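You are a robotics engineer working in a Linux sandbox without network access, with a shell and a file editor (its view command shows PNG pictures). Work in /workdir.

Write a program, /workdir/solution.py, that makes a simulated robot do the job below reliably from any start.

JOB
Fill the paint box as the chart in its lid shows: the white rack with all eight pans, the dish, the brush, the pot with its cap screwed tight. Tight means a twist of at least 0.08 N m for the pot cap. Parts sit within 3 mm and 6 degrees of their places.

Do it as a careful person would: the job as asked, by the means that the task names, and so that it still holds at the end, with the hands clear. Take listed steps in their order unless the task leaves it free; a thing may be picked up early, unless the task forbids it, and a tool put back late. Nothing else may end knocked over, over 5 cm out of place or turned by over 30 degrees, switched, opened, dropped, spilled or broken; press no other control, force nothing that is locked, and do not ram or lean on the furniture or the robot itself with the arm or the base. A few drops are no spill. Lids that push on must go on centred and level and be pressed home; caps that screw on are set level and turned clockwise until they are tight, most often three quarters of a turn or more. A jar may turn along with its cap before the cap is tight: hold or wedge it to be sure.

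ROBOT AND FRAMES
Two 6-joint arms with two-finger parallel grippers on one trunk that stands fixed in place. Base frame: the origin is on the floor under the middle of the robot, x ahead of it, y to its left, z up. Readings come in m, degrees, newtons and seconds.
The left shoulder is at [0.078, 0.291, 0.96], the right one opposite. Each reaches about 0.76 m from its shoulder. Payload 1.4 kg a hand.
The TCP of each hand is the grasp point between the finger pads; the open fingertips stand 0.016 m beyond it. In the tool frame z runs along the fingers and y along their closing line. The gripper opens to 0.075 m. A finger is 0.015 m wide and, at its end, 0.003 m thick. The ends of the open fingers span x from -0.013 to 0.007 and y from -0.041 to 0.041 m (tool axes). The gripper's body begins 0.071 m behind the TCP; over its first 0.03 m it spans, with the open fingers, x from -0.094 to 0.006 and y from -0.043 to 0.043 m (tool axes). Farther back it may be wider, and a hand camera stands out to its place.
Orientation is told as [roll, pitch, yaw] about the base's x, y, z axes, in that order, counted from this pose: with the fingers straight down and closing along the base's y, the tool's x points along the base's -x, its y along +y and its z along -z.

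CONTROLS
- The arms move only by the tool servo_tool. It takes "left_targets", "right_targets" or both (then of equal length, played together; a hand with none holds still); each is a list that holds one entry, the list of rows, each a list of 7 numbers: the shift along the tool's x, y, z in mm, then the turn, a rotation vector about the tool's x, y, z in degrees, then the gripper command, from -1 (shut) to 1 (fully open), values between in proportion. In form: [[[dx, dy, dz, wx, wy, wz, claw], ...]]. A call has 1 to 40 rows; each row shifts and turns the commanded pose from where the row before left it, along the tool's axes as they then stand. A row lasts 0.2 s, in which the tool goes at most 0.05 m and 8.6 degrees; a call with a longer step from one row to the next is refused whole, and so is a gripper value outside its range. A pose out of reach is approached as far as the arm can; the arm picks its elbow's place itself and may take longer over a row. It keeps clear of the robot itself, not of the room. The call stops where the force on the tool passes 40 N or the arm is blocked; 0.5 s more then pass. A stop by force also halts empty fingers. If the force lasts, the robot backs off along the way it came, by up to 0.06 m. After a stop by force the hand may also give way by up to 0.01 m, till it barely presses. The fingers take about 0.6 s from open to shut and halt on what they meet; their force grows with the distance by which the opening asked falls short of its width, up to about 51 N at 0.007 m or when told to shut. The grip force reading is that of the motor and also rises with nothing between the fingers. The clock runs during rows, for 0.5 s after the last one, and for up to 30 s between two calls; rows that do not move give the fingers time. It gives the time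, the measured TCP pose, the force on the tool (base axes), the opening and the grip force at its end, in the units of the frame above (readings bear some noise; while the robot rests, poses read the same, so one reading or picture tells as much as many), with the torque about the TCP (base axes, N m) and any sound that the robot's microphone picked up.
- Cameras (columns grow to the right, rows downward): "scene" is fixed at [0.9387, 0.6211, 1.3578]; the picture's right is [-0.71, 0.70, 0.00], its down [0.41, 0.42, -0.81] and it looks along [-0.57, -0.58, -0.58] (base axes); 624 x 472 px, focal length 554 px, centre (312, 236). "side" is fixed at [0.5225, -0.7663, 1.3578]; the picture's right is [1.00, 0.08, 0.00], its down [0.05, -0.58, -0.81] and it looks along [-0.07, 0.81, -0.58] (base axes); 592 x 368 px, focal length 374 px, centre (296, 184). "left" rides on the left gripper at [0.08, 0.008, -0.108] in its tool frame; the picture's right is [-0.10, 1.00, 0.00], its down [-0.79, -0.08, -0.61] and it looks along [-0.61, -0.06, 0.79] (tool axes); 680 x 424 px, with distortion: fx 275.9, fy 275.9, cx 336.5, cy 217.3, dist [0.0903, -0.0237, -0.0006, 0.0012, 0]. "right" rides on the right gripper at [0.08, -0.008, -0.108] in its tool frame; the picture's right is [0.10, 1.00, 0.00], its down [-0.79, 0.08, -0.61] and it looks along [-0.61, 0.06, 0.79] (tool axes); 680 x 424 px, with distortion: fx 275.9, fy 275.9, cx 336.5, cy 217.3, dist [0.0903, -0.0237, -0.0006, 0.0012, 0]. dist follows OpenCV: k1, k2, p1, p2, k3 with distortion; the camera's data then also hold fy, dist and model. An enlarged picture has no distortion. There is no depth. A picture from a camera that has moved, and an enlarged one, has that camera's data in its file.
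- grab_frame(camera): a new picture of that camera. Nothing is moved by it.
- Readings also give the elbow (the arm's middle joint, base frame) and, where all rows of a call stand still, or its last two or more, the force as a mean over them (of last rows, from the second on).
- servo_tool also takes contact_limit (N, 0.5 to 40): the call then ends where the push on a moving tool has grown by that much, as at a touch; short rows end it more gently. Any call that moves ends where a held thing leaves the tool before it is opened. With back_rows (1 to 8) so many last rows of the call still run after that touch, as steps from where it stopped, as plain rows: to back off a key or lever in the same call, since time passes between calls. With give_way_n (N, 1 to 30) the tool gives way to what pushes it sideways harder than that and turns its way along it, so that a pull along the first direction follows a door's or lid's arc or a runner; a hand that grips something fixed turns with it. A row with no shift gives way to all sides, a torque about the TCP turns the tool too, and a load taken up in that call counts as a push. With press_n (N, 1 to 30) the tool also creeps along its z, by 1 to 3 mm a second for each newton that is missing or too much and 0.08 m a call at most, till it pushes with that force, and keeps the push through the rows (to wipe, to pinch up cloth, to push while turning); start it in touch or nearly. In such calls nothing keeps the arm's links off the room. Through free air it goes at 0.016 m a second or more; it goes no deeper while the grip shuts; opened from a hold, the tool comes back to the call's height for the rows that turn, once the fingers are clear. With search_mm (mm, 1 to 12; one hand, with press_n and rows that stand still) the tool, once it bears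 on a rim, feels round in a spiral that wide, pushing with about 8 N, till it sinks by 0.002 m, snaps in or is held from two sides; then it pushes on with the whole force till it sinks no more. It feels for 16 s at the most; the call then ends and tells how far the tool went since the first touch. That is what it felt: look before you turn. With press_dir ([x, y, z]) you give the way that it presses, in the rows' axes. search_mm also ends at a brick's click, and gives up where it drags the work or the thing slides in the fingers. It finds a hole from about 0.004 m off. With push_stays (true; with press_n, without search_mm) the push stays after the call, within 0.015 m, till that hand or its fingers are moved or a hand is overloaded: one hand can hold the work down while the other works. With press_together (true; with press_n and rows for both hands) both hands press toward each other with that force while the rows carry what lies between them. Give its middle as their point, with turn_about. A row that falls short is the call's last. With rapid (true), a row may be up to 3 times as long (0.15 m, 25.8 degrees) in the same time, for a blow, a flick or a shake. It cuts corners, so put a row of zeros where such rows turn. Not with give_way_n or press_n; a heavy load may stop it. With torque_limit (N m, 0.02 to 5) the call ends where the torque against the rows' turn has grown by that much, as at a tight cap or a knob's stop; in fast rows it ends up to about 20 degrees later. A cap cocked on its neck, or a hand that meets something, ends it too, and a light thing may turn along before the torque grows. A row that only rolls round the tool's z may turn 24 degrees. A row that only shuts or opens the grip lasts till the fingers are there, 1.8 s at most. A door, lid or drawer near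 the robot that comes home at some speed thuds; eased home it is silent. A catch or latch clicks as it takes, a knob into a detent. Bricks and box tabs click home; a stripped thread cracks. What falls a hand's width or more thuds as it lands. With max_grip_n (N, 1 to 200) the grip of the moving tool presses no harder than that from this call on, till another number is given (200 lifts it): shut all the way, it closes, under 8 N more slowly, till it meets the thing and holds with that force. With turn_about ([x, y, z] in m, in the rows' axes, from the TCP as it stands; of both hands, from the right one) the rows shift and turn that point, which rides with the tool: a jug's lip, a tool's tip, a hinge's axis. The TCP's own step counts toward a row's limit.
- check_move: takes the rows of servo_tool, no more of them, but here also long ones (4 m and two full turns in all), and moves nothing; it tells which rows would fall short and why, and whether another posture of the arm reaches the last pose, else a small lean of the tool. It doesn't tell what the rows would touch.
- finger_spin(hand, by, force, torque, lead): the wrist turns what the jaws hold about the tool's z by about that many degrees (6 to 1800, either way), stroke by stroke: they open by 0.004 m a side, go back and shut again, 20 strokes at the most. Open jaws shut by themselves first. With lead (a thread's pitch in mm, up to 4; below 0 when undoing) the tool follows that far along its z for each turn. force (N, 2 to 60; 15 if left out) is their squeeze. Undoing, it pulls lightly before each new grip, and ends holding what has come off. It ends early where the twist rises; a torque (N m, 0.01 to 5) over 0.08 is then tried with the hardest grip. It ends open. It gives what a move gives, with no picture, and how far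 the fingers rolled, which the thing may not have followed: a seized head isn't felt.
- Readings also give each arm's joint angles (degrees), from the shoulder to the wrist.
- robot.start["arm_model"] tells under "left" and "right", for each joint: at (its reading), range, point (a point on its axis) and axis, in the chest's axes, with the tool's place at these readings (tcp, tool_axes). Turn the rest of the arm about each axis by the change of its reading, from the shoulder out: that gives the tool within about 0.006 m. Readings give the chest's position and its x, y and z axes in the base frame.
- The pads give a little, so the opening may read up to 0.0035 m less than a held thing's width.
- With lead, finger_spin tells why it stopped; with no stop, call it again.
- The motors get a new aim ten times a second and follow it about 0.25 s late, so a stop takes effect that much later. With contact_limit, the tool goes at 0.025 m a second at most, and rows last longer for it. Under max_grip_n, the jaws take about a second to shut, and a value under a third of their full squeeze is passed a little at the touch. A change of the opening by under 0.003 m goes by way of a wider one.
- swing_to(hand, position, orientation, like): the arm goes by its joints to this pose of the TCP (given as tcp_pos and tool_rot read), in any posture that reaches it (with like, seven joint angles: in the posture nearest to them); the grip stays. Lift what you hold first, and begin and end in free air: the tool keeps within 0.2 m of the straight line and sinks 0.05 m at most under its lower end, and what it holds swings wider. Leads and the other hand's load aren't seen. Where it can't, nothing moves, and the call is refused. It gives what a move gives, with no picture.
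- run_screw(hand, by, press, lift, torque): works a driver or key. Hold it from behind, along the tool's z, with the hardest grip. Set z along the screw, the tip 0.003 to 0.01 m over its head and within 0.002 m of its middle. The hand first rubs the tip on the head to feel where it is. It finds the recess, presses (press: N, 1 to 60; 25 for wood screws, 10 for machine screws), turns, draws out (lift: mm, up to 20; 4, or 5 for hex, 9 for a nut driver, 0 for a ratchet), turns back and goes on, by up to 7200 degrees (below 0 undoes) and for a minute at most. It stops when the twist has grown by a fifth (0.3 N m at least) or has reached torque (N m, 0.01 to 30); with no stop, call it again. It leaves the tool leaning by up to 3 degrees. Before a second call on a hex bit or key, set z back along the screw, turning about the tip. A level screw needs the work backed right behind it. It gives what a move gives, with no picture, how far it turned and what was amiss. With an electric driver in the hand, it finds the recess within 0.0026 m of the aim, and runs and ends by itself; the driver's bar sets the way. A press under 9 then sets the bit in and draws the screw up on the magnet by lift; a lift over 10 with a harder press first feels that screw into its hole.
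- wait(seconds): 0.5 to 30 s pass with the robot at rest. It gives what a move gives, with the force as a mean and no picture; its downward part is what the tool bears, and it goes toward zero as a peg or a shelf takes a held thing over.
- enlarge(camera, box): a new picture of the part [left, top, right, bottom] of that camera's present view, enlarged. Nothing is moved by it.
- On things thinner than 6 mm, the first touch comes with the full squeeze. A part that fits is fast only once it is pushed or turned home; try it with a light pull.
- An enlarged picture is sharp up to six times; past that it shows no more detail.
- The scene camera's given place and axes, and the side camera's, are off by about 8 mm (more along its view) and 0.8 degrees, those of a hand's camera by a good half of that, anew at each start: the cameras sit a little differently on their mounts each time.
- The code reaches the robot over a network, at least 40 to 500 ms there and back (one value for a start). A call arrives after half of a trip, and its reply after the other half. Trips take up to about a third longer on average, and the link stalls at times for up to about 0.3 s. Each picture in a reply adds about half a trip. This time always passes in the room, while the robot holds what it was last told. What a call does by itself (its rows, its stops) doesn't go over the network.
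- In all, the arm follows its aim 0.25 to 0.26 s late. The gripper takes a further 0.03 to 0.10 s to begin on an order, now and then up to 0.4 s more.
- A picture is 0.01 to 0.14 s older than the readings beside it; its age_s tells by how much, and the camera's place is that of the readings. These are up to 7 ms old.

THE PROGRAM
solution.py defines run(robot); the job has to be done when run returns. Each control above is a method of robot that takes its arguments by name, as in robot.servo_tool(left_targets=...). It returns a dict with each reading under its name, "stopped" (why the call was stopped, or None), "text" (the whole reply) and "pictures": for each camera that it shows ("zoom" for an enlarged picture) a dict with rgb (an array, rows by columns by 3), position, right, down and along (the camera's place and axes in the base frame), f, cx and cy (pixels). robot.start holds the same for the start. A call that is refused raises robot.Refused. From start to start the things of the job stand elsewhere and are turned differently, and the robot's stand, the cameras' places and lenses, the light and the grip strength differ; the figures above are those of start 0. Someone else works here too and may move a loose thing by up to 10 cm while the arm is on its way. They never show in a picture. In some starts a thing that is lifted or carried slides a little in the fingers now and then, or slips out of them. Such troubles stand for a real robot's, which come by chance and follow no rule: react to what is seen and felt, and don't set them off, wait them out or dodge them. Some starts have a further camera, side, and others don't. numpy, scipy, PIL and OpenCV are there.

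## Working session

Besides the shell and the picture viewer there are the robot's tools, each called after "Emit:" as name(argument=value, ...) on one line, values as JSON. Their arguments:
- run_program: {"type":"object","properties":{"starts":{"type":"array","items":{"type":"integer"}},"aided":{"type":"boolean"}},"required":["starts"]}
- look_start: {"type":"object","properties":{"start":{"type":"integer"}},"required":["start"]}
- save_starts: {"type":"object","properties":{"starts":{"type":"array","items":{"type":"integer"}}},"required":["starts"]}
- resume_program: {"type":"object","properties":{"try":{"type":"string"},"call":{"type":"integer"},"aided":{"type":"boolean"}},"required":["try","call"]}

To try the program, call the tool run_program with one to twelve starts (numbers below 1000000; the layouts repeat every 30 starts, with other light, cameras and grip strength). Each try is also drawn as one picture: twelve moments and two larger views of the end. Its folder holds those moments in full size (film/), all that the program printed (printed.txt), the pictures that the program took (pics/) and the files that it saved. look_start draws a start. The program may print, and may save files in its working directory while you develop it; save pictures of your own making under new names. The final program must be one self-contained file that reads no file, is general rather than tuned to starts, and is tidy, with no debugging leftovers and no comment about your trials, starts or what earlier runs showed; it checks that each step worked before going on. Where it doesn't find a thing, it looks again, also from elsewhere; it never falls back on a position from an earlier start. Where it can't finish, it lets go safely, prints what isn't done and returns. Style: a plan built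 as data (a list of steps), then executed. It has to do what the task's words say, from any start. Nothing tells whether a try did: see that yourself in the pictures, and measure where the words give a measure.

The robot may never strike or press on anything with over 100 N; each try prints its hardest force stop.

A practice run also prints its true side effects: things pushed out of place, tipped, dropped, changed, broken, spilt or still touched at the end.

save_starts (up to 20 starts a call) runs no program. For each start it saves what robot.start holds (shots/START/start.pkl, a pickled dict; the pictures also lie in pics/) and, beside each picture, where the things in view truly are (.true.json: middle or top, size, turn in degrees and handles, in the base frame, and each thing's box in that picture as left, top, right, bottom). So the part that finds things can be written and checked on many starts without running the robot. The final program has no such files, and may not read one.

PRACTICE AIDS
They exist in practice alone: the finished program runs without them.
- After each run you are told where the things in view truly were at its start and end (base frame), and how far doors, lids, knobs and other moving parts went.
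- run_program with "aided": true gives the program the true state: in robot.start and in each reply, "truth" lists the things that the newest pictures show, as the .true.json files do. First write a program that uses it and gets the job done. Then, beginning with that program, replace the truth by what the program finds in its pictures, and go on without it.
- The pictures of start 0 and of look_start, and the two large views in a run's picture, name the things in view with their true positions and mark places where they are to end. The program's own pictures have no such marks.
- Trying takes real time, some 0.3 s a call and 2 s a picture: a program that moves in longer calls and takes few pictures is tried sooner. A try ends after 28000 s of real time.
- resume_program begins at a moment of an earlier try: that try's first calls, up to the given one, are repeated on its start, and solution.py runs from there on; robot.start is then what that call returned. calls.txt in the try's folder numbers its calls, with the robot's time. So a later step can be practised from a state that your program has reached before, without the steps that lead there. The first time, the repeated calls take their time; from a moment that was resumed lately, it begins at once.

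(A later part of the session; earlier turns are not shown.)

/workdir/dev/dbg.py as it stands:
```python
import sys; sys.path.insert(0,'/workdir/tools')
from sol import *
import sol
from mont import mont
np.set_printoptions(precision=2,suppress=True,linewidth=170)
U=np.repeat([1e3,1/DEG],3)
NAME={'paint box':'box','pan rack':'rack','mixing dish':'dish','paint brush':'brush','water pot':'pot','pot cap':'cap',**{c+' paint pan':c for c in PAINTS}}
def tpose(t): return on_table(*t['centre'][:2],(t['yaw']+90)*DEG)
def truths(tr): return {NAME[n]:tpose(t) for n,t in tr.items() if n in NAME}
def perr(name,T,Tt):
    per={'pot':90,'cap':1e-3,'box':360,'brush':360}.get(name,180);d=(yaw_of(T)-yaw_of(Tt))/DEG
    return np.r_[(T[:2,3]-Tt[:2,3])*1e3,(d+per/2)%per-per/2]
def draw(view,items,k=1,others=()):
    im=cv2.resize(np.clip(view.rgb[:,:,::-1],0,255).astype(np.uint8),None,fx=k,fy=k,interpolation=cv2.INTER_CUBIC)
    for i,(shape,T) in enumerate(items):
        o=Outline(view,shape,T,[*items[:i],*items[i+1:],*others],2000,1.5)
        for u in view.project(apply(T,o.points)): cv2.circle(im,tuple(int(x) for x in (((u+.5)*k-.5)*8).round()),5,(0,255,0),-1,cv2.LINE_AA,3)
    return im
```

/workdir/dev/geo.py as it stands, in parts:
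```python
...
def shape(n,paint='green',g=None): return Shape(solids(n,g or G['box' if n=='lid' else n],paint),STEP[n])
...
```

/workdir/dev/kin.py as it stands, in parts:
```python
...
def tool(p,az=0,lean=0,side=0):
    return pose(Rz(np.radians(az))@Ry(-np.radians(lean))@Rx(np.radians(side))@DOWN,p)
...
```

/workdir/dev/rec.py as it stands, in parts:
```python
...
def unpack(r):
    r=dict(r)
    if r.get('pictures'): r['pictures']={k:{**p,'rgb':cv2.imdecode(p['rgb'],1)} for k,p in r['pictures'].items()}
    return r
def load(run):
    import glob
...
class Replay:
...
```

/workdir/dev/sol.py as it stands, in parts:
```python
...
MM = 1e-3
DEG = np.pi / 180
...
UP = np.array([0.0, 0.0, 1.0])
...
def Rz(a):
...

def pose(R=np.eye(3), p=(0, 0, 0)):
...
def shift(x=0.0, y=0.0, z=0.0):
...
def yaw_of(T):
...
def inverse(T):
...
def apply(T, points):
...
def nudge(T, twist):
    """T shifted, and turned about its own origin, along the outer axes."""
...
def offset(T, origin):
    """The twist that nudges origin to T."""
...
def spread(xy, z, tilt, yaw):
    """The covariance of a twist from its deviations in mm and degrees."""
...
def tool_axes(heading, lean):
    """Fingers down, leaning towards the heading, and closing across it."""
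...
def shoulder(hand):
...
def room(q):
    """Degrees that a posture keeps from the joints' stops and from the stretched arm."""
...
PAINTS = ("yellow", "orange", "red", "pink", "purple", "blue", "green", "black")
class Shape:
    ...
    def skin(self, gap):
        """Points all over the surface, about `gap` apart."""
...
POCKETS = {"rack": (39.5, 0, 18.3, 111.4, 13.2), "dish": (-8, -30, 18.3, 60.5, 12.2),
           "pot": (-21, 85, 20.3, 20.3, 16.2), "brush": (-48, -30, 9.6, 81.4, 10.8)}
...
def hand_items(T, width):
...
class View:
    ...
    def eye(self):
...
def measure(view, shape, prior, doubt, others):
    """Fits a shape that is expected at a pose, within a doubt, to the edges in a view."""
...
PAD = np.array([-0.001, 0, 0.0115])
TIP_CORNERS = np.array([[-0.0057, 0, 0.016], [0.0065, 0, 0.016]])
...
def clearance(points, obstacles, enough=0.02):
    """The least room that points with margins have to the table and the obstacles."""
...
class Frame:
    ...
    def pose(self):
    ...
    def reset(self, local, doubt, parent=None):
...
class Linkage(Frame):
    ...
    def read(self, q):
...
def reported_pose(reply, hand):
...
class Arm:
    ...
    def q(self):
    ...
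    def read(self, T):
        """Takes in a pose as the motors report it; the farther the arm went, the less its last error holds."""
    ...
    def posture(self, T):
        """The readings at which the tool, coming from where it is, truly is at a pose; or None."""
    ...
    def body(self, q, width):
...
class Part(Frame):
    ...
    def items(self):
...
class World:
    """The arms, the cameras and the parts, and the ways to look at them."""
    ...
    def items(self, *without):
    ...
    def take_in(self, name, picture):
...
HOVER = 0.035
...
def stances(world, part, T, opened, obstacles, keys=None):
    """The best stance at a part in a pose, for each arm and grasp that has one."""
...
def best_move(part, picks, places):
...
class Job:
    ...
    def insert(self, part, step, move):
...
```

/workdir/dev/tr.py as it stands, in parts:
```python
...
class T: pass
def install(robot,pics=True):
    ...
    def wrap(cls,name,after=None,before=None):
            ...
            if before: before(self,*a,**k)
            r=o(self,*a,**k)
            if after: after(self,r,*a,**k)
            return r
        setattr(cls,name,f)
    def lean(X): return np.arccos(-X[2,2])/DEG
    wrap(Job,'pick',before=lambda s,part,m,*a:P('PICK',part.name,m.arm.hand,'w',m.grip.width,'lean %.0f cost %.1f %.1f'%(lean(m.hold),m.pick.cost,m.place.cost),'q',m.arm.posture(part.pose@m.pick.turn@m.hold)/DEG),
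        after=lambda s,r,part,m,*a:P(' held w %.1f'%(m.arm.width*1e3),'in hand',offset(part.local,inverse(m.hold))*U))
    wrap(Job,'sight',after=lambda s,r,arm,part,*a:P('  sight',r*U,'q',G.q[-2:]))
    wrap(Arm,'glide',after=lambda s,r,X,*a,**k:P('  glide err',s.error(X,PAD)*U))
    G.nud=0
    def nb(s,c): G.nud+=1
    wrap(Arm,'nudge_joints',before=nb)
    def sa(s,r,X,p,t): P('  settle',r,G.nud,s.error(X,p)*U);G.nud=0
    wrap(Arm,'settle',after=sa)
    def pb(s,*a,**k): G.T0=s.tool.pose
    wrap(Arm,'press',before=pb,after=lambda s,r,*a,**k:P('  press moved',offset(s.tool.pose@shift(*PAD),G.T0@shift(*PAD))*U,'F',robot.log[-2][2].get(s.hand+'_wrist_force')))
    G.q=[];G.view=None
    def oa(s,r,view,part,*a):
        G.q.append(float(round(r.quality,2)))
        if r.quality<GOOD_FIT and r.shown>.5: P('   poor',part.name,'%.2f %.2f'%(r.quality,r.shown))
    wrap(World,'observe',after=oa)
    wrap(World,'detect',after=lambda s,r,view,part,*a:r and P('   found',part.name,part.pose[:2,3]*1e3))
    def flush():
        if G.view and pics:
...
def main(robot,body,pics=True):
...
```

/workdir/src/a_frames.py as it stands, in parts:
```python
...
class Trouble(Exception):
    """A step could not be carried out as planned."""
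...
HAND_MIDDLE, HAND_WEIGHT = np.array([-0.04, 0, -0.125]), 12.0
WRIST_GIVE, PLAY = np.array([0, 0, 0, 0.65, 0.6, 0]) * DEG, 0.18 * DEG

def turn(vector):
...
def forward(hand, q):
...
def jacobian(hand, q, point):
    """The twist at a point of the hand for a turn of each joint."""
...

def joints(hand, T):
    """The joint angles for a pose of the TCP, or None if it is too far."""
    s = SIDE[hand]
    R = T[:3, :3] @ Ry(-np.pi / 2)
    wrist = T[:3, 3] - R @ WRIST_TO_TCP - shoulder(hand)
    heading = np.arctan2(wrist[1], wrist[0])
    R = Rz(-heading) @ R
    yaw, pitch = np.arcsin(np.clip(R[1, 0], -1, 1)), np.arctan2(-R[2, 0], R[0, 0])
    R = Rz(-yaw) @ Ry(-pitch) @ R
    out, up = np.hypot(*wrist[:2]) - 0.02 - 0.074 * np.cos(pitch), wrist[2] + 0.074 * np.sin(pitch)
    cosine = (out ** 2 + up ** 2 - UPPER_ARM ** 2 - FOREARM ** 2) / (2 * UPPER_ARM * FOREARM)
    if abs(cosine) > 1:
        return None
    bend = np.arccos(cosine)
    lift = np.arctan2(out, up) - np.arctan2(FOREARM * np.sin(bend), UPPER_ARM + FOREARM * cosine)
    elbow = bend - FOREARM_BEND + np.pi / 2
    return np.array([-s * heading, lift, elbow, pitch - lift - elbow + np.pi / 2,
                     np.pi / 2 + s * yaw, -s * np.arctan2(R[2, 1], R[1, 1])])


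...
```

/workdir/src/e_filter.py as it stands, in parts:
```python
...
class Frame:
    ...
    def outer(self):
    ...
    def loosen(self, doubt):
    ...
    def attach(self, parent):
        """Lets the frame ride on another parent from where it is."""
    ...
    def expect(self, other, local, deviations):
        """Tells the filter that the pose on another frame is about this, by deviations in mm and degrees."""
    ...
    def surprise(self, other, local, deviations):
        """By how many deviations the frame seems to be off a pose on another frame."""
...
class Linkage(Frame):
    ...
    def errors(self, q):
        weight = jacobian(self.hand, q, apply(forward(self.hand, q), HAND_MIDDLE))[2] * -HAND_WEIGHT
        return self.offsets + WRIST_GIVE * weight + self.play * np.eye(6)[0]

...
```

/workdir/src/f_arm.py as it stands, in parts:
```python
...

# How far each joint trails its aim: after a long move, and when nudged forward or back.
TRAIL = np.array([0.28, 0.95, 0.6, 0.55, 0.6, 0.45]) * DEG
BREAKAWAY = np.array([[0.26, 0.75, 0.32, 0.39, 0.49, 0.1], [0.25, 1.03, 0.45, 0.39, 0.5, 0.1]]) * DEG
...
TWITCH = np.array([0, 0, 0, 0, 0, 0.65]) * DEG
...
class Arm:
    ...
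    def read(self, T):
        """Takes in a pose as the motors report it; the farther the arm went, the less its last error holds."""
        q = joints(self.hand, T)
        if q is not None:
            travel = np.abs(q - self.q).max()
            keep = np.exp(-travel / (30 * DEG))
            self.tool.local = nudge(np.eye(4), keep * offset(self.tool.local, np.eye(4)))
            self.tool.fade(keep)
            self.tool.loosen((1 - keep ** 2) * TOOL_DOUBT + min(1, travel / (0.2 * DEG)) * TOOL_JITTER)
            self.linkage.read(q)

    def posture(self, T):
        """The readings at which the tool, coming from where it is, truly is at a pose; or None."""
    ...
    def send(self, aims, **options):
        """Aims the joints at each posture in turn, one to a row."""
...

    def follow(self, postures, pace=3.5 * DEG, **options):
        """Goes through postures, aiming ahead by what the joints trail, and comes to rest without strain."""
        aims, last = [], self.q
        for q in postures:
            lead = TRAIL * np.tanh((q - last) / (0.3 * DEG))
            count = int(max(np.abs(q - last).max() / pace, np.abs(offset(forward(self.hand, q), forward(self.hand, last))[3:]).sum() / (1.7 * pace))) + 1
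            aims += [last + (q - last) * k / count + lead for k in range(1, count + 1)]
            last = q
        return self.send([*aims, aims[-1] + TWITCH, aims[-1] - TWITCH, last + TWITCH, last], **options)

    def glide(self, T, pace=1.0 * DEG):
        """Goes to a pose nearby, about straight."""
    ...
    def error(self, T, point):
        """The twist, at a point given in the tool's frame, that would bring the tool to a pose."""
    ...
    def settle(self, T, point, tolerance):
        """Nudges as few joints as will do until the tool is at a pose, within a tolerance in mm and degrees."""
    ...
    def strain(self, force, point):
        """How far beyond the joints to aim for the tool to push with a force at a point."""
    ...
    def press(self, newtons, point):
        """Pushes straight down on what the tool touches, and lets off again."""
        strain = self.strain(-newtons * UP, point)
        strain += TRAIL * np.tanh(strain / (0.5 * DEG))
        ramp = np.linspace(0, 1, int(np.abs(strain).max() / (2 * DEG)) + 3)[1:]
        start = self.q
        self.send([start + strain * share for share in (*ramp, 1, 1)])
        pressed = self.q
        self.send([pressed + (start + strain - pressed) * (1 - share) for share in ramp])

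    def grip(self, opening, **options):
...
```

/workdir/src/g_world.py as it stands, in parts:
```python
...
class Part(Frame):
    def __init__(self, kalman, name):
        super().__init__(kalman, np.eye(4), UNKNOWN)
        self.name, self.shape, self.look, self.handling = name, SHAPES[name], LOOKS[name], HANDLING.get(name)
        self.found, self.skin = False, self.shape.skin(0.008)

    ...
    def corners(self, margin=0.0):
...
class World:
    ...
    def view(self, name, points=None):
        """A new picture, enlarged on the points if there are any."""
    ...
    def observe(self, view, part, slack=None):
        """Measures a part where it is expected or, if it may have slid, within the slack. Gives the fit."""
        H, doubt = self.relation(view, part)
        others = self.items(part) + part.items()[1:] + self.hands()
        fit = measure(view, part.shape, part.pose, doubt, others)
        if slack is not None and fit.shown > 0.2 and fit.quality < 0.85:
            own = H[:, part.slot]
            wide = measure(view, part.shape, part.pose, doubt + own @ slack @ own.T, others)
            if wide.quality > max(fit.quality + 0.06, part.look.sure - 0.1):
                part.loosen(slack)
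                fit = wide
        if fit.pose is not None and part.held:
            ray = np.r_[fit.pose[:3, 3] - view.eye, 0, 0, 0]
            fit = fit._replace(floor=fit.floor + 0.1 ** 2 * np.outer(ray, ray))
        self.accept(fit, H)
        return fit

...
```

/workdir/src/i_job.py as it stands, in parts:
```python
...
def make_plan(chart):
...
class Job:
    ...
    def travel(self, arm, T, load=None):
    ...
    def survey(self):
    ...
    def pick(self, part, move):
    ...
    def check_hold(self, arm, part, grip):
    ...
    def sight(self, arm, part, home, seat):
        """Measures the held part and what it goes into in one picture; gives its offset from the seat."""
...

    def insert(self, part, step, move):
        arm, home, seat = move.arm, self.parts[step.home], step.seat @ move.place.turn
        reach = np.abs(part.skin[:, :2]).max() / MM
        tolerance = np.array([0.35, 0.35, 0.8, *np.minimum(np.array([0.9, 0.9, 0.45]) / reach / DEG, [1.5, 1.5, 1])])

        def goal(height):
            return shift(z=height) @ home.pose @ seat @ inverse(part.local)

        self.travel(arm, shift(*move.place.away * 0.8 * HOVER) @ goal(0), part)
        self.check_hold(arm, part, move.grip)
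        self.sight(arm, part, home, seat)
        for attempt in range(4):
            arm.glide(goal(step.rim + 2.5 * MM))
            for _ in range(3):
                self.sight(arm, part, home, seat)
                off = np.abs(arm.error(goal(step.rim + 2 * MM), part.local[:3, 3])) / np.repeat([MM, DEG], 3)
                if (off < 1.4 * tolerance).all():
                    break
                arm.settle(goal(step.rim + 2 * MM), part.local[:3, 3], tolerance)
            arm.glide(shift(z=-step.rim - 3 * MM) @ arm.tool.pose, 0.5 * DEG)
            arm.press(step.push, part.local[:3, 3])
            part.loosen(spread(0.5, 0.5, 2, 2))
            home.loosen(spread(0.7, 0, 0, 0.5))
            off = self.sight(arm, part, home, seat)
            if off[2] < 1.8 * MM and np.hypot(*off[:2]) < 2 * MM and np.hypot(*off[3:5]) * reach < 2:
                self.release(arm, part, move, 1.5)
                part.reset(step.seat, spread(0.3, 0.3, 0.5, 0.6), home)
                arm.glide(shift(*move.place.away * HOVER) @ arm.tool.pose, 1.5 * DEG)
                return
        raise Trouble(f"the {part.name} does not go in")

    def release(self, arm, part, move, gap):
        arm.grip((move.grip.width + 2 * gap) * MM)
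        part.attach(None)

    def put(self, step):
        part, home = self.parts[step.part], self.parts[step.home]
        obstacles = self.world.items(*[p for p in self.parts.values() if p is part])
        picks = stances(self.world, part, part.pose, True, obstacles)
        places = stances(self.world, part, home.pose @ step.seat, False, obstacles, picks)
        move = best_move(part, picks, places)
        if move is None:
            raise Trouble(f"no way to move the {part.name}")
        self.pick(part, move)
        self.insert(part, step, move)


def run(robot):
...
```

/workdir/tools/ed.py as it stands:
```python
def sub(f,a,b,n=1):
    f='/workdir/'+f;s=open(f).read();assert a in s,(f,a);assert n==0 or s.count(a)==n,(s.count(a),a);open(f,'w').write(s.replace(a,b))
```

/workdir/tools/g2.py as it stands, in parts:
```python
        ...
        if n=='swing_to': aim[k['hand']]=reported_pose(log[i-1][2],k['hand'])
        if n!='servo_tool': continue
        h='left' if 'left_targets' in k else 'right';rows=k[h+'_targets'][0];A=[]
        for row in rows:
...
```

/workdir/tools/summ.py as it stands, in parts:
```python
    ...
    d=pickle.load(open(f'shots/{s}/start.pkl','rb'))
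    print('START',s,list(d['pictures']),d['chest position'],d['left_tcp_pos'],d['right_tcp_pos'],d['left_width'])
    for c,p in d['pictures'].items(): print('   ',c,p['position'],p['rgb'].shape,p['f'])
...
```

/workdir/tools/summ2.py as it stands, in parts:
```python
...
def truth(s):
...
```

```bash
cd /workdir; cat tools/summ2.py | head -30; cat > tools/p2.py <<'E'
import sys,pickle,time; sys.path.insert(0,'/workdir/dev')
from dbg import *
from summ2 import truth
class Fake:
    def __init__(s,n): s.start=pickle.load(open(f'/workdir/shots/{n}/start.pkl','rb'))
def setup(n):
    job=Job(Fake(n));tr=truth(n)
    for name,T in truths(tr).items():
        if name in('box','rack') and abs(yaw_of(T))>np.pi/2: T=T@pose(Rz(np.pi))
        job.parts[name].reset(T,spread(1,1,1,1));job.parts[name].found=True
    return job,tr
if __name__=='__main__':
  for n in range(20):
    job,tr=setup(n);B=job.parts['box'].pose;line=[]
    T=B@shift(*np.array([*POCKETS['pot'][:2],7.8+20])*MM)
    for arm in job.arms.values():
        best=[]
        for lean in (0,8,16,24,30,36,42):
            ok=[]
            for h in range(-180,180,5):
                R=tool_axes(h*DEG,lean*DEG);X=T@pose(R,(*-(R@PAD)[:2],4*MM-(TIP_CORNERS@R[2]).min()));q=arm.posture(X)
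                ok.append(room(q)>3 and clearance(arm.body(q,.047),job.parts['box'].items())>0)
            run=max((len(list(g)) for k,g in itertools.groupby(ok+ok) if k),default=0);best.append(min(run,72)*5)
        line.append(best)
    print(n,(T[:2,3]*1e3).round(),line)
E
python tools/p2.py 2>&1 | tail -20
```

```text
import json,glob,pickle,sys,numpy as np
def truth(s):
    th={}
    for f in glob.glob(f'shots/{s}/pics/*.true.json'):
        for t in json.load(open(f))['things']: th[t['name']]=t
    return th
if __name__=='__main__':
  names=set()
  for s in range(20):
    th=truth(s); names|=set(th)
    d=pickle.load(open(f'shots/{s}/start.pkl','rb'))
    o=f'{s:2d} {len(d["pictures"])} '
    for n in ['paint box','pan rack','mixing dish','paint brush','water pot','pot cap']:
        t=th.get(n)
        o+= f"{n.split()[1]} {t['centre'][0]:.2f},{t['centre'][1]:5.2f},{t['yaw']:4.0f} | " if t else 'none |'
    P=np.array([t['centre'] for n,t in th.items() if 'paint pan' in n])
    print(o,len(P),P.min(0)[:2],P.max(0)[:2], th['paint box']['foot_top_z'], 'mind',min(np.linalg.norm(a-b) for i,a in enumerate(P) for b in P[:i]).round(3))
  print(names)
0 [525.  54.] [[25, 0, 160, 170, 170, 170, 165], [0, 0, 0, 20, 90, 110, 120]]
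1 [574.   5.] [[0, 0, 0, 0, 75, 105, 115], [0, 0, 0, 0, 65, 95, 110]]
2 [416. -49.] [[60, 230, 215, 205, 200, 190, 180], [240, 230, 230, 215, 210, 205, 195]]
3 [529.  29.] [[5, 0, 90, 140, 150, 155, 155], [0, 0, 0, 75, 110, 125, 130]]
4 [438. 101.] [[240, 230, 230, 220, 210, 200, 200], [0, 0, 0, 120, 140, 145, 150]]
5 [585. -21.] [[0, 0, 0, 0, 0, 70, 95], [0, 0, 0, 0, 70, 100, 110]]
6 [413. -99.] [[15, 0, 130, 150, 160, 160, 160], [240, 235, 225, 215, 210, 205, 195]]
7 [610.  32.] [[0, 0, 0, 0, 0, 75, 95], [0, 0, 0, 0, 0, 0, 65]]
8 [502.  31.] [[35, 60, 195, 180, 175, 175, 170], [0, 0, 0, 120, 135, 140, 145]]
9 [488. -47.] [[0, 0, 0, 120, 135, 145, 145], [65, 235, 225, 205, 200, 190, 185]]
10 [582.  32.] [[0, 0, 0, 0, 85, 105, 120], [0, 0, 0, 0, 0, 65, 95]]
11 [434. -57.] [[35, 65, 195, 180, 180, 175, 170], [245, 235, 225, 215, 215, 205, 195]]
12 [575. -16.] [[0, 0, 0, 0, 50, 90, 110], [0, 0, 0, 0, 80, 110, 120]]
13 [483. 108.] [[240, 235, 230, 220, 210, 205, 200], [0, 0, 0, 0, 85, 105, 115]]
14 [524. -45.] [[0, 0, 0, 55, 100, 120, 130], [20, 0, 145, 160, 165, 165, 165]]
15 [475.  77.] [[235, 235, 225, 215, 215, 205, 195], [0, 0, 0, 105, 125, 135, 140]]
16 [479. 109.] [[240, 235, 225, 220, 210, 205, 200], [0, 0, 0, 0, 85, 110, 120]]
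17 [424.  55.] [[240, 235, 225, 220, 210, 205, 195], [50, 235, 215, 185, 185, 180, 170]]
18 [524. -95.] [[0, 0, 0, 0, 30, 80, 100], [50, 235, 225, 200, 190, 185, 180]]
19 [428. -28.] [[70, 235, 220, 215, 205, 195, 185], [240, 235, 225, 210, 210, 205, 190]]
```

```bash
cd /workdir; cat > tools/t6.py <<'E'
import sys,pickle; sys.path.insert(0,'/workdir/dev')
from dbg import *
from rec import *
sol.PLAY=0
# j1 play: where the camera sees the rack, against the true rack, tangentially
for run in sys.argv[1:]:
    log=load(run);R=Replay(run);w=World(R);arm=w.arms['left'];rack=w.parts['rack'];tr={};Tl=None;hist=[];q0=arm.q[0];first=True;base=None
    for i,(n,k,r) in enumerate(log):
        for t in r.get('truth',[]): tr[t['name']]=t
        if n=='servo_tool' and 'left_targets' in k:
            arm.read(reported_pose(r,'left'));arm.width=r['left_width'];hist.append('%.2f'%((arm.q[0]-q0)/DEG));q0=arm.q[0]
        if n=='enlarge' and k['camera']=='left' and arm.width<.031:
            v=w.take_in('left',list(unpack(r)['pictures'].values())[0]);Tt=tpose(tr['pan rack'])
            if np.linalg.norm(apply(inverse(Tt),arm.tool.pose[:3,3])[0])>.035: continue
            if first: rack.found=False;w.exposure['left']=v.exposure
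            best=None
            for d in ([np.zeros(6)] if not first else [np.r_[a,b,0,0,0,0]*MM for a in(-15,0,15) for b in(-10,0,10)]):
                P=nudge(Tt,d) if first else nudge(Tt,base)
                f=measure(v,rack.shape,P,spread(6,6,2,2) if first else spread(3,3,1,1),hand_items(arm.tool.pose,arm.width))
                if best is None or f.quality>best.quality: best=f
            if best.pose is None: continue
            first=False;base=offset(best.pose,Tt)
            near=apply(inverse(best.pose),arm.tool.pose[:3,3])*[1,1,0];e=apply(best.pose,near)-apply(Tt,near)
            rad=(arm.tool.pose[:3,3]-shoulder('left'))*[1,1,0];L=np.linalg.norm(rad);tan=np.cross(UP,rad/L)
            print(run[-1],i,'q %.2f'%best.quality,'j1 true-read %.2f'%((e@tan)/L/DEG),'dq1',' '.join(hist[-6:]));hist=[]
E
python tools/t6.py 014_start8 014_start3 012_start4
```

```text
8 20 q 0.66 j1 true-read -0.55 dq1 -2.14 0.69 0.03 -0.01 -0.05 -45.98
8 22 q 0.55 j1 true-read -0.63 dq1 1.02
8 24 q 0.63 j1 true-read -0.59 dq1 -0.51
8 40 q 0.55 j1 true-read -0.37 dq1 0.01 0.08 -0.10 0.02 -0.10 -17.60
8 42 q 0.53 j1 true-read -0.44 dq1 -0.83
8 44 q 0.54 j1 true-read -0.52 dq1 0.11
8 46 q 0.51 j1 true-read -0.66 dq1 0.38
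8 48 q 0.51 j1 true-read -0.61 dq1 0.05
8 51 q 0.51 j1 true-read -0.58 dq1 -0.12 -0.03
8 65 q 0.56 j1 true-read -0.41 dq1 -0.40 -0.06 -0.01 -0.00 0.03 -18.53
8 67 q 0.55 j1 true-read -0.50 dq1 -0.07
8 69 q 0.57 j1 true-read -0.57 dq1 -0.03
8 72 q 0.57 j1 true-read -0.55 dq1 -0.06
8 75 q 0.57 j1 true-read -0.71 dq1 0.62 0.12
8 91 q 0.38 j1 true-read -0.28 dq1 -0.02 0.22 -0.11 0.01 -32.28 -0.17
8 93 q 0.37 j1 true-read -0.18 dq1 -0.25
8 95 q 0.37 j1 true-read -0.20 dq1 -0.07
3 30 q 0.61 j1 true-read -0.37 dq1 0.04 0.02 -0.02 -0.04 -0.08 -26.31
3 32 q 0.59 j1 true-read -0.59 dq1 0.62
3 34 q 0.60 j1 true-read -0.50 dq1 -0.07
3 37 q 0.55 j1 true-read -0.64 dq1 0.78
3 40 q 0.57 j1 true-read -0.30 dq1 -1.05 0.02
3 43 q 0.59 j1 true-read -0.49 dq1 -0.00 0.06
3 57 q 0.55 j1 true-read -0.70 dq1 -0.02 -0.01 -0.01 0.03 -0.05 5.84
3 59 q 0.53 j1 true-read -0.47 dq1 -0.58
3 61 q 0.53 j1 true-read -0.68 dq1 0.27
3 63 q 0.54 j1 true-read -0.68 dq1 0.19
3 65 q 0.52 j1 true-read -0.50 dq1 -0.09
4 31 q 0.66 j1 true-read -0.34 dq1 -0.05 -0.13 -0.03 0.01 0.07 4.91
4 33 q 0.69 j1 true-read -0.17 dq1 0.24
4 41 q 0.70 j1 true-read -0.20 dq1 -0.11 0.10 -0.02 0.08 0.05 0.00
4 45 q 0.71 j1 true-read -0.21 dq1 -0.01 -0.00 0.04
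4 59 q 0.51 j1 true-read -0.93 dq1 0.15 -0.03 -0.04 0.00 -0.04 -17.73
4 61 q 0.50 j1 true-read -0.79 dq1 -0.08
4 65 q 0.52 j1 true-read -0.90 dq1 0.04 -0.05 0.08
4 69 q 0.51 j1 true-read -0.89 dq1 0.13 0.03 -0.23
4 86 q 0.53 j1 true-read -0.17 dq1 0.08 -0.10 0.08 0.04 0.01 3.07
4 88 q 0.55 j1 true-read 0.02 dq1 -0.09
4 90 q 0.57 j1 true-read 0.02 dq1 -0.04
4 94 q 0.56 j1 true-read 0.16 dq1 0.07 -0.10 -0.10
4 96 q 0.56 j1 true-read 0.01 dq1 0.18
4 100 q 0.56 j1 true-read 0.19 dq1 0.01 -0.03 -0.15
4 102 q 0.54 j1 true-read 0.26 dq1 -0.01
4 105 q 0.55 j1 true-read 0.15 dq1 0.11 -0.01
4 109 q 0.55 j1 true-read 0.24 dq1 -0.06 -0.04 0.02
4 111 q 0.56 j1 true-read 0.02 dq1 0.19
4 115 q 0.55 j1 true-read -0.02 dq1 -0.08 0.04 0.05
4 122 q 0.55 j1 true-read 0.04 dq1 -0.05 -0.00 -0.03 -0.05 0.01 0.08
4 126 q 0.55 j1 true-read 0.21 dq1 -0.10 -0.03 -0.00
```

```bash
cd /workdir; python - <<'E'
import sys;sys.path.insert(0,'tools')
from ed import sub
sub('src/a_frames.py','* DEG, 0.18 * DEG','* DEG, 0.13 * DEG')
sub('src/a_frames.py','''def joints(hand, T):''','''def burden(hand, q):
    """The torque of the hand's weight on each joint."""
    return jacobian(hand, q, apply(forward(hand, q), HAND_MIDDLE))[2] * -HAND_WEIGHT


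def joints(hand, T):''')
sub('src/e_filter.py','''        weight = jacobian(self.hand, q, apply(forward(self.hand, q), HAND_MIDDLE))[2] * -HAND_WEIGHT
        return self.offsets + WRIST_GIVE * weight +''','''        return self.offsets + WRIST_GIVE * burden(self.hand, q) +''')
sub('src/f_arm.py','''# How far each joint trails its aim: after a long move, and when nudged forward or back.
TRAIL = np.array([0.28, 0.95, 0.6, 0.55, 0.6, 0.45]) * DEG''','''# How far each joint trails its aim: after a long move, more for each N m of burden, and when nudged forward or back.
TRAIL, BURDENED_TRAIL = np.array([[0.34, 0.12, 0.08, 0.56, 0.6, 0.4], [0, 0.15, 0.15, 0, 0, 0]]) * DEG''')
sub('src/f_arm.py','lead = TRAIL * np.tanh((q - last)','lead = self.trail(q) * np.tanh((q - last)')
sub('src/f_arm.py','strain += TRAIL * np.tanh','strain += self.trail(self.q) * np.tanh')
sub('src/f_arm.py','''    def follow(self''','''    def trail(self, q):
        return TRAIL + BURDENED_TRAIL * np.abs(burden(self.hand, q))

    def follow(self''')
sub('src/f_arm.py','''            self.linkage.read(q)

    def posture''','''            swing = np.kron(np.eye(2), T[:3, :3].T) @ jacobian(self.hand, q, T[:3, 3])[:, 0] * min(abs(q - self.q)[0] / 2, 0.8 * PLAY)
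            self.tool.loosen(np.outer(swing, swing))
            self.linkage.read(q)

    def posture''')
sub('src/g_world.py','''        if fit.pose is not None and part.held:''','''        if fit.pose is not None and part.held and part.small:''')
sub('src/g_world.py','''self.found, self.skin = False, self.shape.skin(0.008)''','''self.found, self.skin, self.small = False, self.shape.skin(0.008), self.shape.radius < 0.035''')
s=open('src/i_job.py').read()
a=s.index('    def insert(');b=s.index('    def release(')
s=s[:a]+'''    def insert(self, part, step, move):
        arm, home, seat = move.arm, self.parts[step.home], step.seat @ move.place.turn
        reach = np.abs(part.skin[:, :2]).max() / MM
        tolerance = np.array([0.7, 0.7, 2, *np.minimum(np.array([1, 1, 0.6]) / reach / DEG, 2)])

        def goal(height):
            return shift(z=height) @ home.pose @ seat @ inverse(part.local)

        self.travel(arm, shift(*move.place.away * 0.8 * HOVER) @ goal(0), part)
        self.check_hold(arm, part, move.grip)
        self.sight(arm, part, home, seat)
        for attempt in range(8):
            arm.glide(goal(step.rim + 4 * MM))
            self.sight(arm, part, home, seat)
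            arm.settle(goal(step.rim + 4 * MM), part.local[:3, 3], tolerance)
            arm.glide(goal(-MM), 0.5 * DEG)
            arm.press(step.push, part.local[:3, 3])
            part.loosen(spread(0.3, 0.3, 1.5, 1.5))
            home.loosen(spread(0.7, 0, 0, 0.4))
            arm.tool.loosen(spread(0.4, 0.4, 0.2, 0.2))
            self.sight(arm, part, home, seat)
            if part.surprise(home, seat, (0.5, 0.5, 0.5, *2 * tolerance[3:])) < 3:
                return
            on_rim = shift(z=step.rim) @ seat, (99, 99, 0.6, 99, 99, 99)
            if part.small and part.surprise(home, *on_rim) < 2.5:
                part.expect(home, *on_rim)
        raise Trouble(f"the {part.name} does not go in")

    def leave(self, part, step, move):
        self.release(move.arm, part, move, 1.5)
        part.reset(step.seat, spread(0.3, 0.3, 0.5, 0.6), self.parts[step.home])
        move.arm.glide(shift(*move.place.away * HOVER) @ move.arm.tool.pose, 1.5 * DEG)

'''+s[b:]
s=s.replace('''        self.insert(part, step, move)
''','''        self.insert(part, step, move)
        self.leave(part, step, move)
''')
open('src/i_job.py','w').write(s)
sub('dev/tr.py','''    wrap(Job,'sight',after=lambda s,r,arm,part,*a:P('  sight',r*U,'q',G.q[-2:]))''','''    INV={b:a for a,b in NAME.items()}
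    def tru(part,home,seat):
        if INV[part.name] not in robot.truth or INV[home.name] not in robot.truth: return ''
        R=robot.truth[INV[home.name]];t=robot.truth[INV[part.name]];Th=tpose(R);Th[2,3]=R['foot_top_z'][0]
        per={'pot':90,'rack':180}.get(home.name,360)*DEG;d=yaw_of(home.pose)-yaw_of(Th);Th=Th@pose(Rz(np.round(d/per)*per))
        p=apply(inverse(Th),np.array(t['centre']))-seat[:3,3];p[2]-=part.shape.middle[2]
        return 'true %s yaw %.0f tilt %s'%((p*1e3).round(1),t['yaw']-R['yaw'],t['tilt'])
    G.tru=tru
    wrap(Job,'sight',after=lambda s,r,arm,part,home,seat:P('  sight',r*U,'q',G.q[-2:],tru(part,home,seat)))
    wrap(Frame,'surprise',after=lambda s,r,*a:P('   surprise %.1f'%r))''')
sub('dev/tr.py',"P('  settle',r,G.nud,s.error(X,p)*U);G.nud=0","G.nud and P('  settle',r,G.nud,s.error(X,p)*U);G.nud=0")
E
python tools/build.py
cat > solution.py <<'E'
import sys; sys.path.insert(0,'/workdir/dev')
from tr import *
def body(robot,G):
    P=G.P;job=Job(robot);job.survey();w=job.world;plan=make_plan(PAINTS)
    job.put(plan[-1])
    cap,pot=job.parts['cap'],job.parts['pot'];seat=shift(z=.0225)
    obstacles=w.items(cap);picks=stances(w,cap,cap.pose,True,obstacles);places=stances(w,cap,pot.pose@seat,True,obstacles,picks)
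    move=best_move(cap,picks,places);arm=move.arm
    def ok(a):
        q=arm.posture(pot.pose@seat@move.place.turn@pose(Rz(a*DEG))@move.hold);return room(q)>3 and clearance(arm.body(q,.05),obstacles)>0
    hi=lo=0
    while hi<45 and ok(hi+5): hi+=5
    while lo>-45 and ok(lo-5): lo-=5
    P('range',hi,lo);move=move._replace(place=move.place._replace(turn=move.place.turn@pose(Rz(hi*DEG))));span=hi-lo
    job.pick(cap,move);S=seat@move.place.turn
    goal=lambda h:shift(z=h)@pot.pose@S@inverse(cap.local)
    job.travel(arm,shift(*move.place.away*.8*HOVER)@goal(0),cap);job.sight(arm,cap,pot,S)
    for _ in range(2):
        arm.glide(goal(.009));job.sight(arm,cap,pot,S);arm.settle(goal(.009),cap.local[:3,3],(.6,.6,2,1,1,5))
    arm.glide(goal(-.001),.5*DEG);arm.press(3,cap.local[:3,3]);job.sight(arm,cap,pot,S)
    total=0
    for stroke in range(9):
        T0=arm.tool.pose;c=cap.pose[:3,3].copy();pt=apply(inverse(T0),c)
        for a in range(15,span+1,15):
            aims=[]
            for b in range(a-12,a+1,3):
                T=shift(*c)@shift(z=-b/360*.003)@pose(Rz(-b*DEG))@shift(*-c)@T0;q=arm.posture(T);qp=arm.posture(shift(*c)@pose(Rz(3*DEG))@shift(*-c)@shift(z=0)@T)
                aims.append(q+arm.trail(q)*np.tanh((q-qp)/(.3*DEG))+arm.strain(-2*UP,pt))
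            r=arm.send(aims);e=offset(T@shift(*pt),arm.tool.pose@shift(*pt))*U;h=arm.hand
            P('  turn',total+a,'err',e,'lag',(aims[-1]-arm.q)/DEG,'F',r[h+'_wrist_force'],'T',r[h+'_torque'],{k:v for k,v in r.items() if 'sound' in k})
        total+=a
        if stroke>0 and e[5]<-4: P('stalled')
        arm.send([arm.q+TWITCH,arm.q])
        cap.loosen(spread(.3,.3,1,1));job.sight(arm,cap,pot,S);P('   TRUTH',robot.truth['pot cap'],robot.truth['water pot']['yaw'],robot.truth['paint box']['yaw'])
        arm.grip(.047);cap.attach(pot);loc=inverse(arm.tool.pose)@cap.pose
        c=pot.pose[:3,3];T1=arm.tool.pose
        arm.follow([arm.posture(shift(*c)@pose(Rz(b*DEG))@shift(*-c)@T1) for b in range(15,a+1,15)])
        z=cap.local[2,3];cap.local=shift(z=z)@move.place.turn
        w.observe(w.view(arm.hand,cap.corners(.02)),cap,spread(1,1,1,1))
        arm.settle(cap.pose@move.hold,PAD,(1,1,1,2,2,5))
        arm.grip(0,max_grip_n=8);P('regrip',arm.width);cap.attach(arm.tool)
    arm.grip(.05);arm.glide(shift(z=.03)@arm.tool.pose)
def run(robot): main(robot,body)
E
```

```text
1332 lines
```

Emit:
run_program(starts=[2,11,8], aided=true)

```text
start 2: the program ran to its end; ended at 354 s after 182 calls; force stops 0; side effects: none; picture: runs/015_start2/film.png
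truly, at the start (base frame, m): paint box middle [0.441, -0.133, 0.773], turned -87.0 degrees; pan rack middle [0.506, 0.195, 0.774], turned -93.0 degrees; yellow paint pan middle [0.305, 0.052, 0.768], turned 84.0 degrees; orange paint pan middle [0.468, 0.048, 0.768], turned 37.0 degrees; red paint pan middle [0.403, 0.181, 0.768], turned 14.0 degrees; pink paint pan middle [0.311, -0.082, 0.768], turned -121.0 degrees; purple paint pan middle [0.397, 0.041, 0.768], turned -71.0 degrees; blue paint pan middle [0.348, 0.236, 0.768], turned -56.0 degrees; green paint pan middle [0.363, 0.109, 0.768], turned 168.0 degrees; black paint pan middle [0.419, 0.088, 0.768], turned 127.0 degrees; mixing dish middle [0.62, -0.341, 0.768], turned -60.0 degrees; water pot middle [0.473, -0.363, 0.774], turned 79.0 degrees; paint brush middle [0.382, -0.4, 0.766], turned -94.0 degrees; pot cap middle [0.471, -0.44, 0.766], turned -14.0 degrees; paint box lid middle [0.553, -0.128, 0.836], turned to 110.0 degrees (shut 0.0, open 110.0); gold star middle [0.39, -0.54, 0.782], turned -91.0 degrees
truly, at the end (base frame, m): paint box middle [0.44, -0.133, 0.773], turned -87.0 degrees; pan rack middle [0.506, 0.195, 0.774], turned -93.0 degrees; yellow paint pan middle [0.305, 0.052, 0.768], turned 84.0 degrees; orange paint pan middle [0.468, 0.048, 0.768], turned 37.0 degrees; red paint pan middle [0.403, 0.181, 0.768], turned 14.0 degrees; pink paint pan middle [0.311, -0.082, 0.768], turned -121.0 degrees; purple paint pan middle [0.397, 0.041, 0.768], turned -71.0 degrees; blue paint pan middle [0.348, 0.236, 0.768], turned -56.0 degrees; green paint pan middle [0.363, 0.109, 0.768], turned 168.0 degrees; black paint pan middle [0.419, 0.088, 0.768], turned 127.0 degrees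; mixing dish middle [0.62, -0.341, 0.768], turned -60.0 degrees; water pot middle [0.415, -0.049, 0.782], turned 93.0 degrees; paint brush middle [0.382, -0.4, 0.766], turned -94.0 degrees; pot cap middle [0.415, -0.049, 0.794], turned 69.0 degrees; paint box lid middle [0.552, -0.128, 0.836], turned to 110.0 degrees (shut 0.0, open 110.0); folded glasses middle [0.578, 0.07, 0.781], turned -86.0 degrees
truly, parts that move: paint box lid turns from 0 (shut) to 110 (open) degrees: 110 at the start, 110 to 110 on the way, 110 at the end

start 11: the program ran to its end; ended at 65 s after 29 calls; force stops 0; side effects: none; picture: runs/015_start11/film.png
truly, at the start (base frame, m): paint box middle [0.459, -0.141, 0.773], turned -87.0 degrees; pan rack middle [0.491, 0.144, 0.774], turned -85.0 degrees; yellow paint pan middle [0.333, -0.104, 0.768], turned 61.0 degrees; orange paint pan middle [0.413, 0.197, 0.768], turned -114.0 degrees; red paint pan middle [0.322, -0.043, 0.768], turned -162.0 degrees; pink paint pan middle [0.347, 0.254, 0.768], turned 1.0 degrees; purple paint pan middle [0.31, 0.036, 0.768], turned 18.0 degrees; blue paint pan middle [0.356, 0.204, 0.768], turned -179.0 degrees; green paint pan middle [0.377, 0.034, 0.768], turned -21.0 degrees; black paint pan middle [0.405, 0.103, 0.768], turned 99.0 degrees; mixing dish middle [0.494, -0.365, 0.768], turned -80.0 degrees; water pot middle [0.416, -0.36, 0.774], turned 38.0 degrees; paint brush middle [0.341, -0.321, 0.766], turned -104.0 degrees; pot cap middle [0.568, -0.368, 0.766], turned 158.0 degrees; paint box lid middle [0.572, -0.136, 0.836], turned to 110.0 degrees (shut 0.0, open 110.0); folded glasses middle [0.578, 0.07, 0.781], turned -86.0 degrees
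truly, at the end (base frame, m): paint box middle [0.459, -0.141, 0.773], turned -87.0 degrees; pan rack middle [0.491, 0.144, 0.774], turned -85.0 degrees; yellow paint pan middle [0.333, -0.104, 0.768], turned 61.0 degrees; orange paint pan middle [0.413, 0.197, 0.768], turned -114.0 degrees; red paint pan middle [0.322, -0.043, 0.768], turned -162.0 degrees; pink paint pan middle [0.347, 0.254, 0.768], turned 1.0 degrees; purple paint pan middle [0.31, 0.036, 0.768], turned 18.0 degrees; blue paint pan middle [0.356, 0.204, 0.768], turned -179.0 degrees; green paint pan middle [0.377, 0.034, 0.768], turned -21.0 degrees; black paint pan middle [0.405, 0.103, 0.768], turned 99.0 degrees; mixing dish middle [0.494, -0.365, 0.768], turned -80.0 degrees; water pot middle [0.434, -0.057, 0.782], turned 93.0 degrees; paint brush middle [0.341, -0.321, 0.766], turned -104.0 degrees; pot cap middle [0.568, -0.368, 0.766], turned 158.0 degrees; paint box lid middle [0.572, -0.136, 0.836], turned to 110.0 degrees (shut 0.0, open 110.0); folded glasses middle [0.578, 0.07, 0.781], turned -86.0 degrees
truly, parts that move: paint box lid turns from 0 (shut) to 110 (open) degrees: 110 at the start, 110 to 110 on the way, 110 at the end
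File "/workdir/dev/sol.py", line 1205, in travel
    arm.follow(route(self.world, arm, goal, load))
               ~~~~~^^^^^^^^^^^^^^^^^^^^^^^^^^^^^
  File "/workdir/dev/sol.py", line 1171, in route
    raise Trouble(f"no free way for the {arm.hand} arm")
sol.Trouble: no free way for the right arm

start 8: the program ran to its end; ended at 59 s after 28 calls; force stops 0; side effects: pb pot is still touched; picture: runs/015_start8/film.png
truly, at the start (base frame, m): paint box middle [0.535, -0.05, 0.773], turned -82.0 degrees; pan rack middle [0.511, 0.367, 0.774], turned 90.0 degrees; yellow paint pan middle [0.392, 0.147, 0.768], turned -3.0 degrees; orange paint pan middle [0.35, 0.335, 0.768], turned 162.0 degrees; red paint pan middle [0.429, 0.267, 0.768], turned -117.0 degrees; pink paint pan middle [0.505, 0.196, 0.768], turned 105.0 degrees; purple paint pan middle [0.437, 0.186, 0.768], turned 42.0 degrees; blue paint pan middle [0.428, 0.377, 0.768], turned 79.0 degrees; green paint pan middle [0.445, 0.122, 0.768], turned 76.0 degrees; black paint pan middle [0.396, 0.018, 0.768], turned 101.0 degrees; mixing dish middle [0.668, -0.284, 0.768], turned 94.0 degrees; water pot middle [0.391, -0.058, 0.774], turned -95.0 degrees; paint brush middle [0.465, -0.292, 0.766], turned -57.0 degrees; pot cap middle [0.36, -0.334, 0.766], turned -159.0 degrees; paint box lid middle [0.647, -0.035, 0.836], turned to 110.0 degrees (shut 0.0, open 110.0)
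truly, at the end (base frame, m): paint box middle [0.535, -0.05, 0.773], turned -82.0 degrees; pan rack middle [0.511, 0.367, 0.774], turned 90.0 degrees; yellow paint pan middle [0.392, 0.147, 0.768], turned -3.0 degrees; orange paint pan middle [0.35, 0.335, 0.768], turned 162.0 degrees; red paint pan middle [0.429, 0.267, 0.768], turned -117.0 degrees; pink paint pan middle [0.505, 0.196, 0.768], turned 105.0 degrees; purple paint pan middle [0.437, 0.186, 0.768], turned 42.0 degrees; blue paint pan middle [0.428, 0.377, 0.768], turned 79.0 degrees; green paint pan middle [0.445, 0.122, 0.768], turned 76.0 degrees; black paint pan middle [0.396, 0.018, 0.768], turned 101.0 degrees; mixing dish middle [0.668, -0.284, 0.768], turned 94.0 degrees; water pot middle [0.506, 0.031, 0.79], turned -82.0 degrees; paint brush middle [0.465, -0.292, 0.766], turned -57.0 degrees; pot cap middle [0.36, -0.334, 0.766], turned -159.0 degrees; paint box lid middle [0.647, -0.035, 0.836], turned to 110.0 degrees (shut 0.0, open 110.0); folded glasses middle [0.628, 0.17, 0.781], turned -86.0 degrees
truly, parts that move: paint box lid turns from 0 (shut) to 110 (open) degrees: 110 at the start, 110 to 110 on the way, 110 at the end
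n insert
    arm.glide(goal(-MM), 0.5 * DEG)
    ~~~~~~~~~^^^^^^^^^^^^^^^^^^^^^^
  File "/workdir/dev/tr.py", line 18, in f
    r=o(self,*a,**k)
  File "/workdir/dev/sol.py", line 904, in glide
    raise Trouble(f"the {self.hand} arm cannot reach there")
sol.Trouble: the left arm cannot reach there
```

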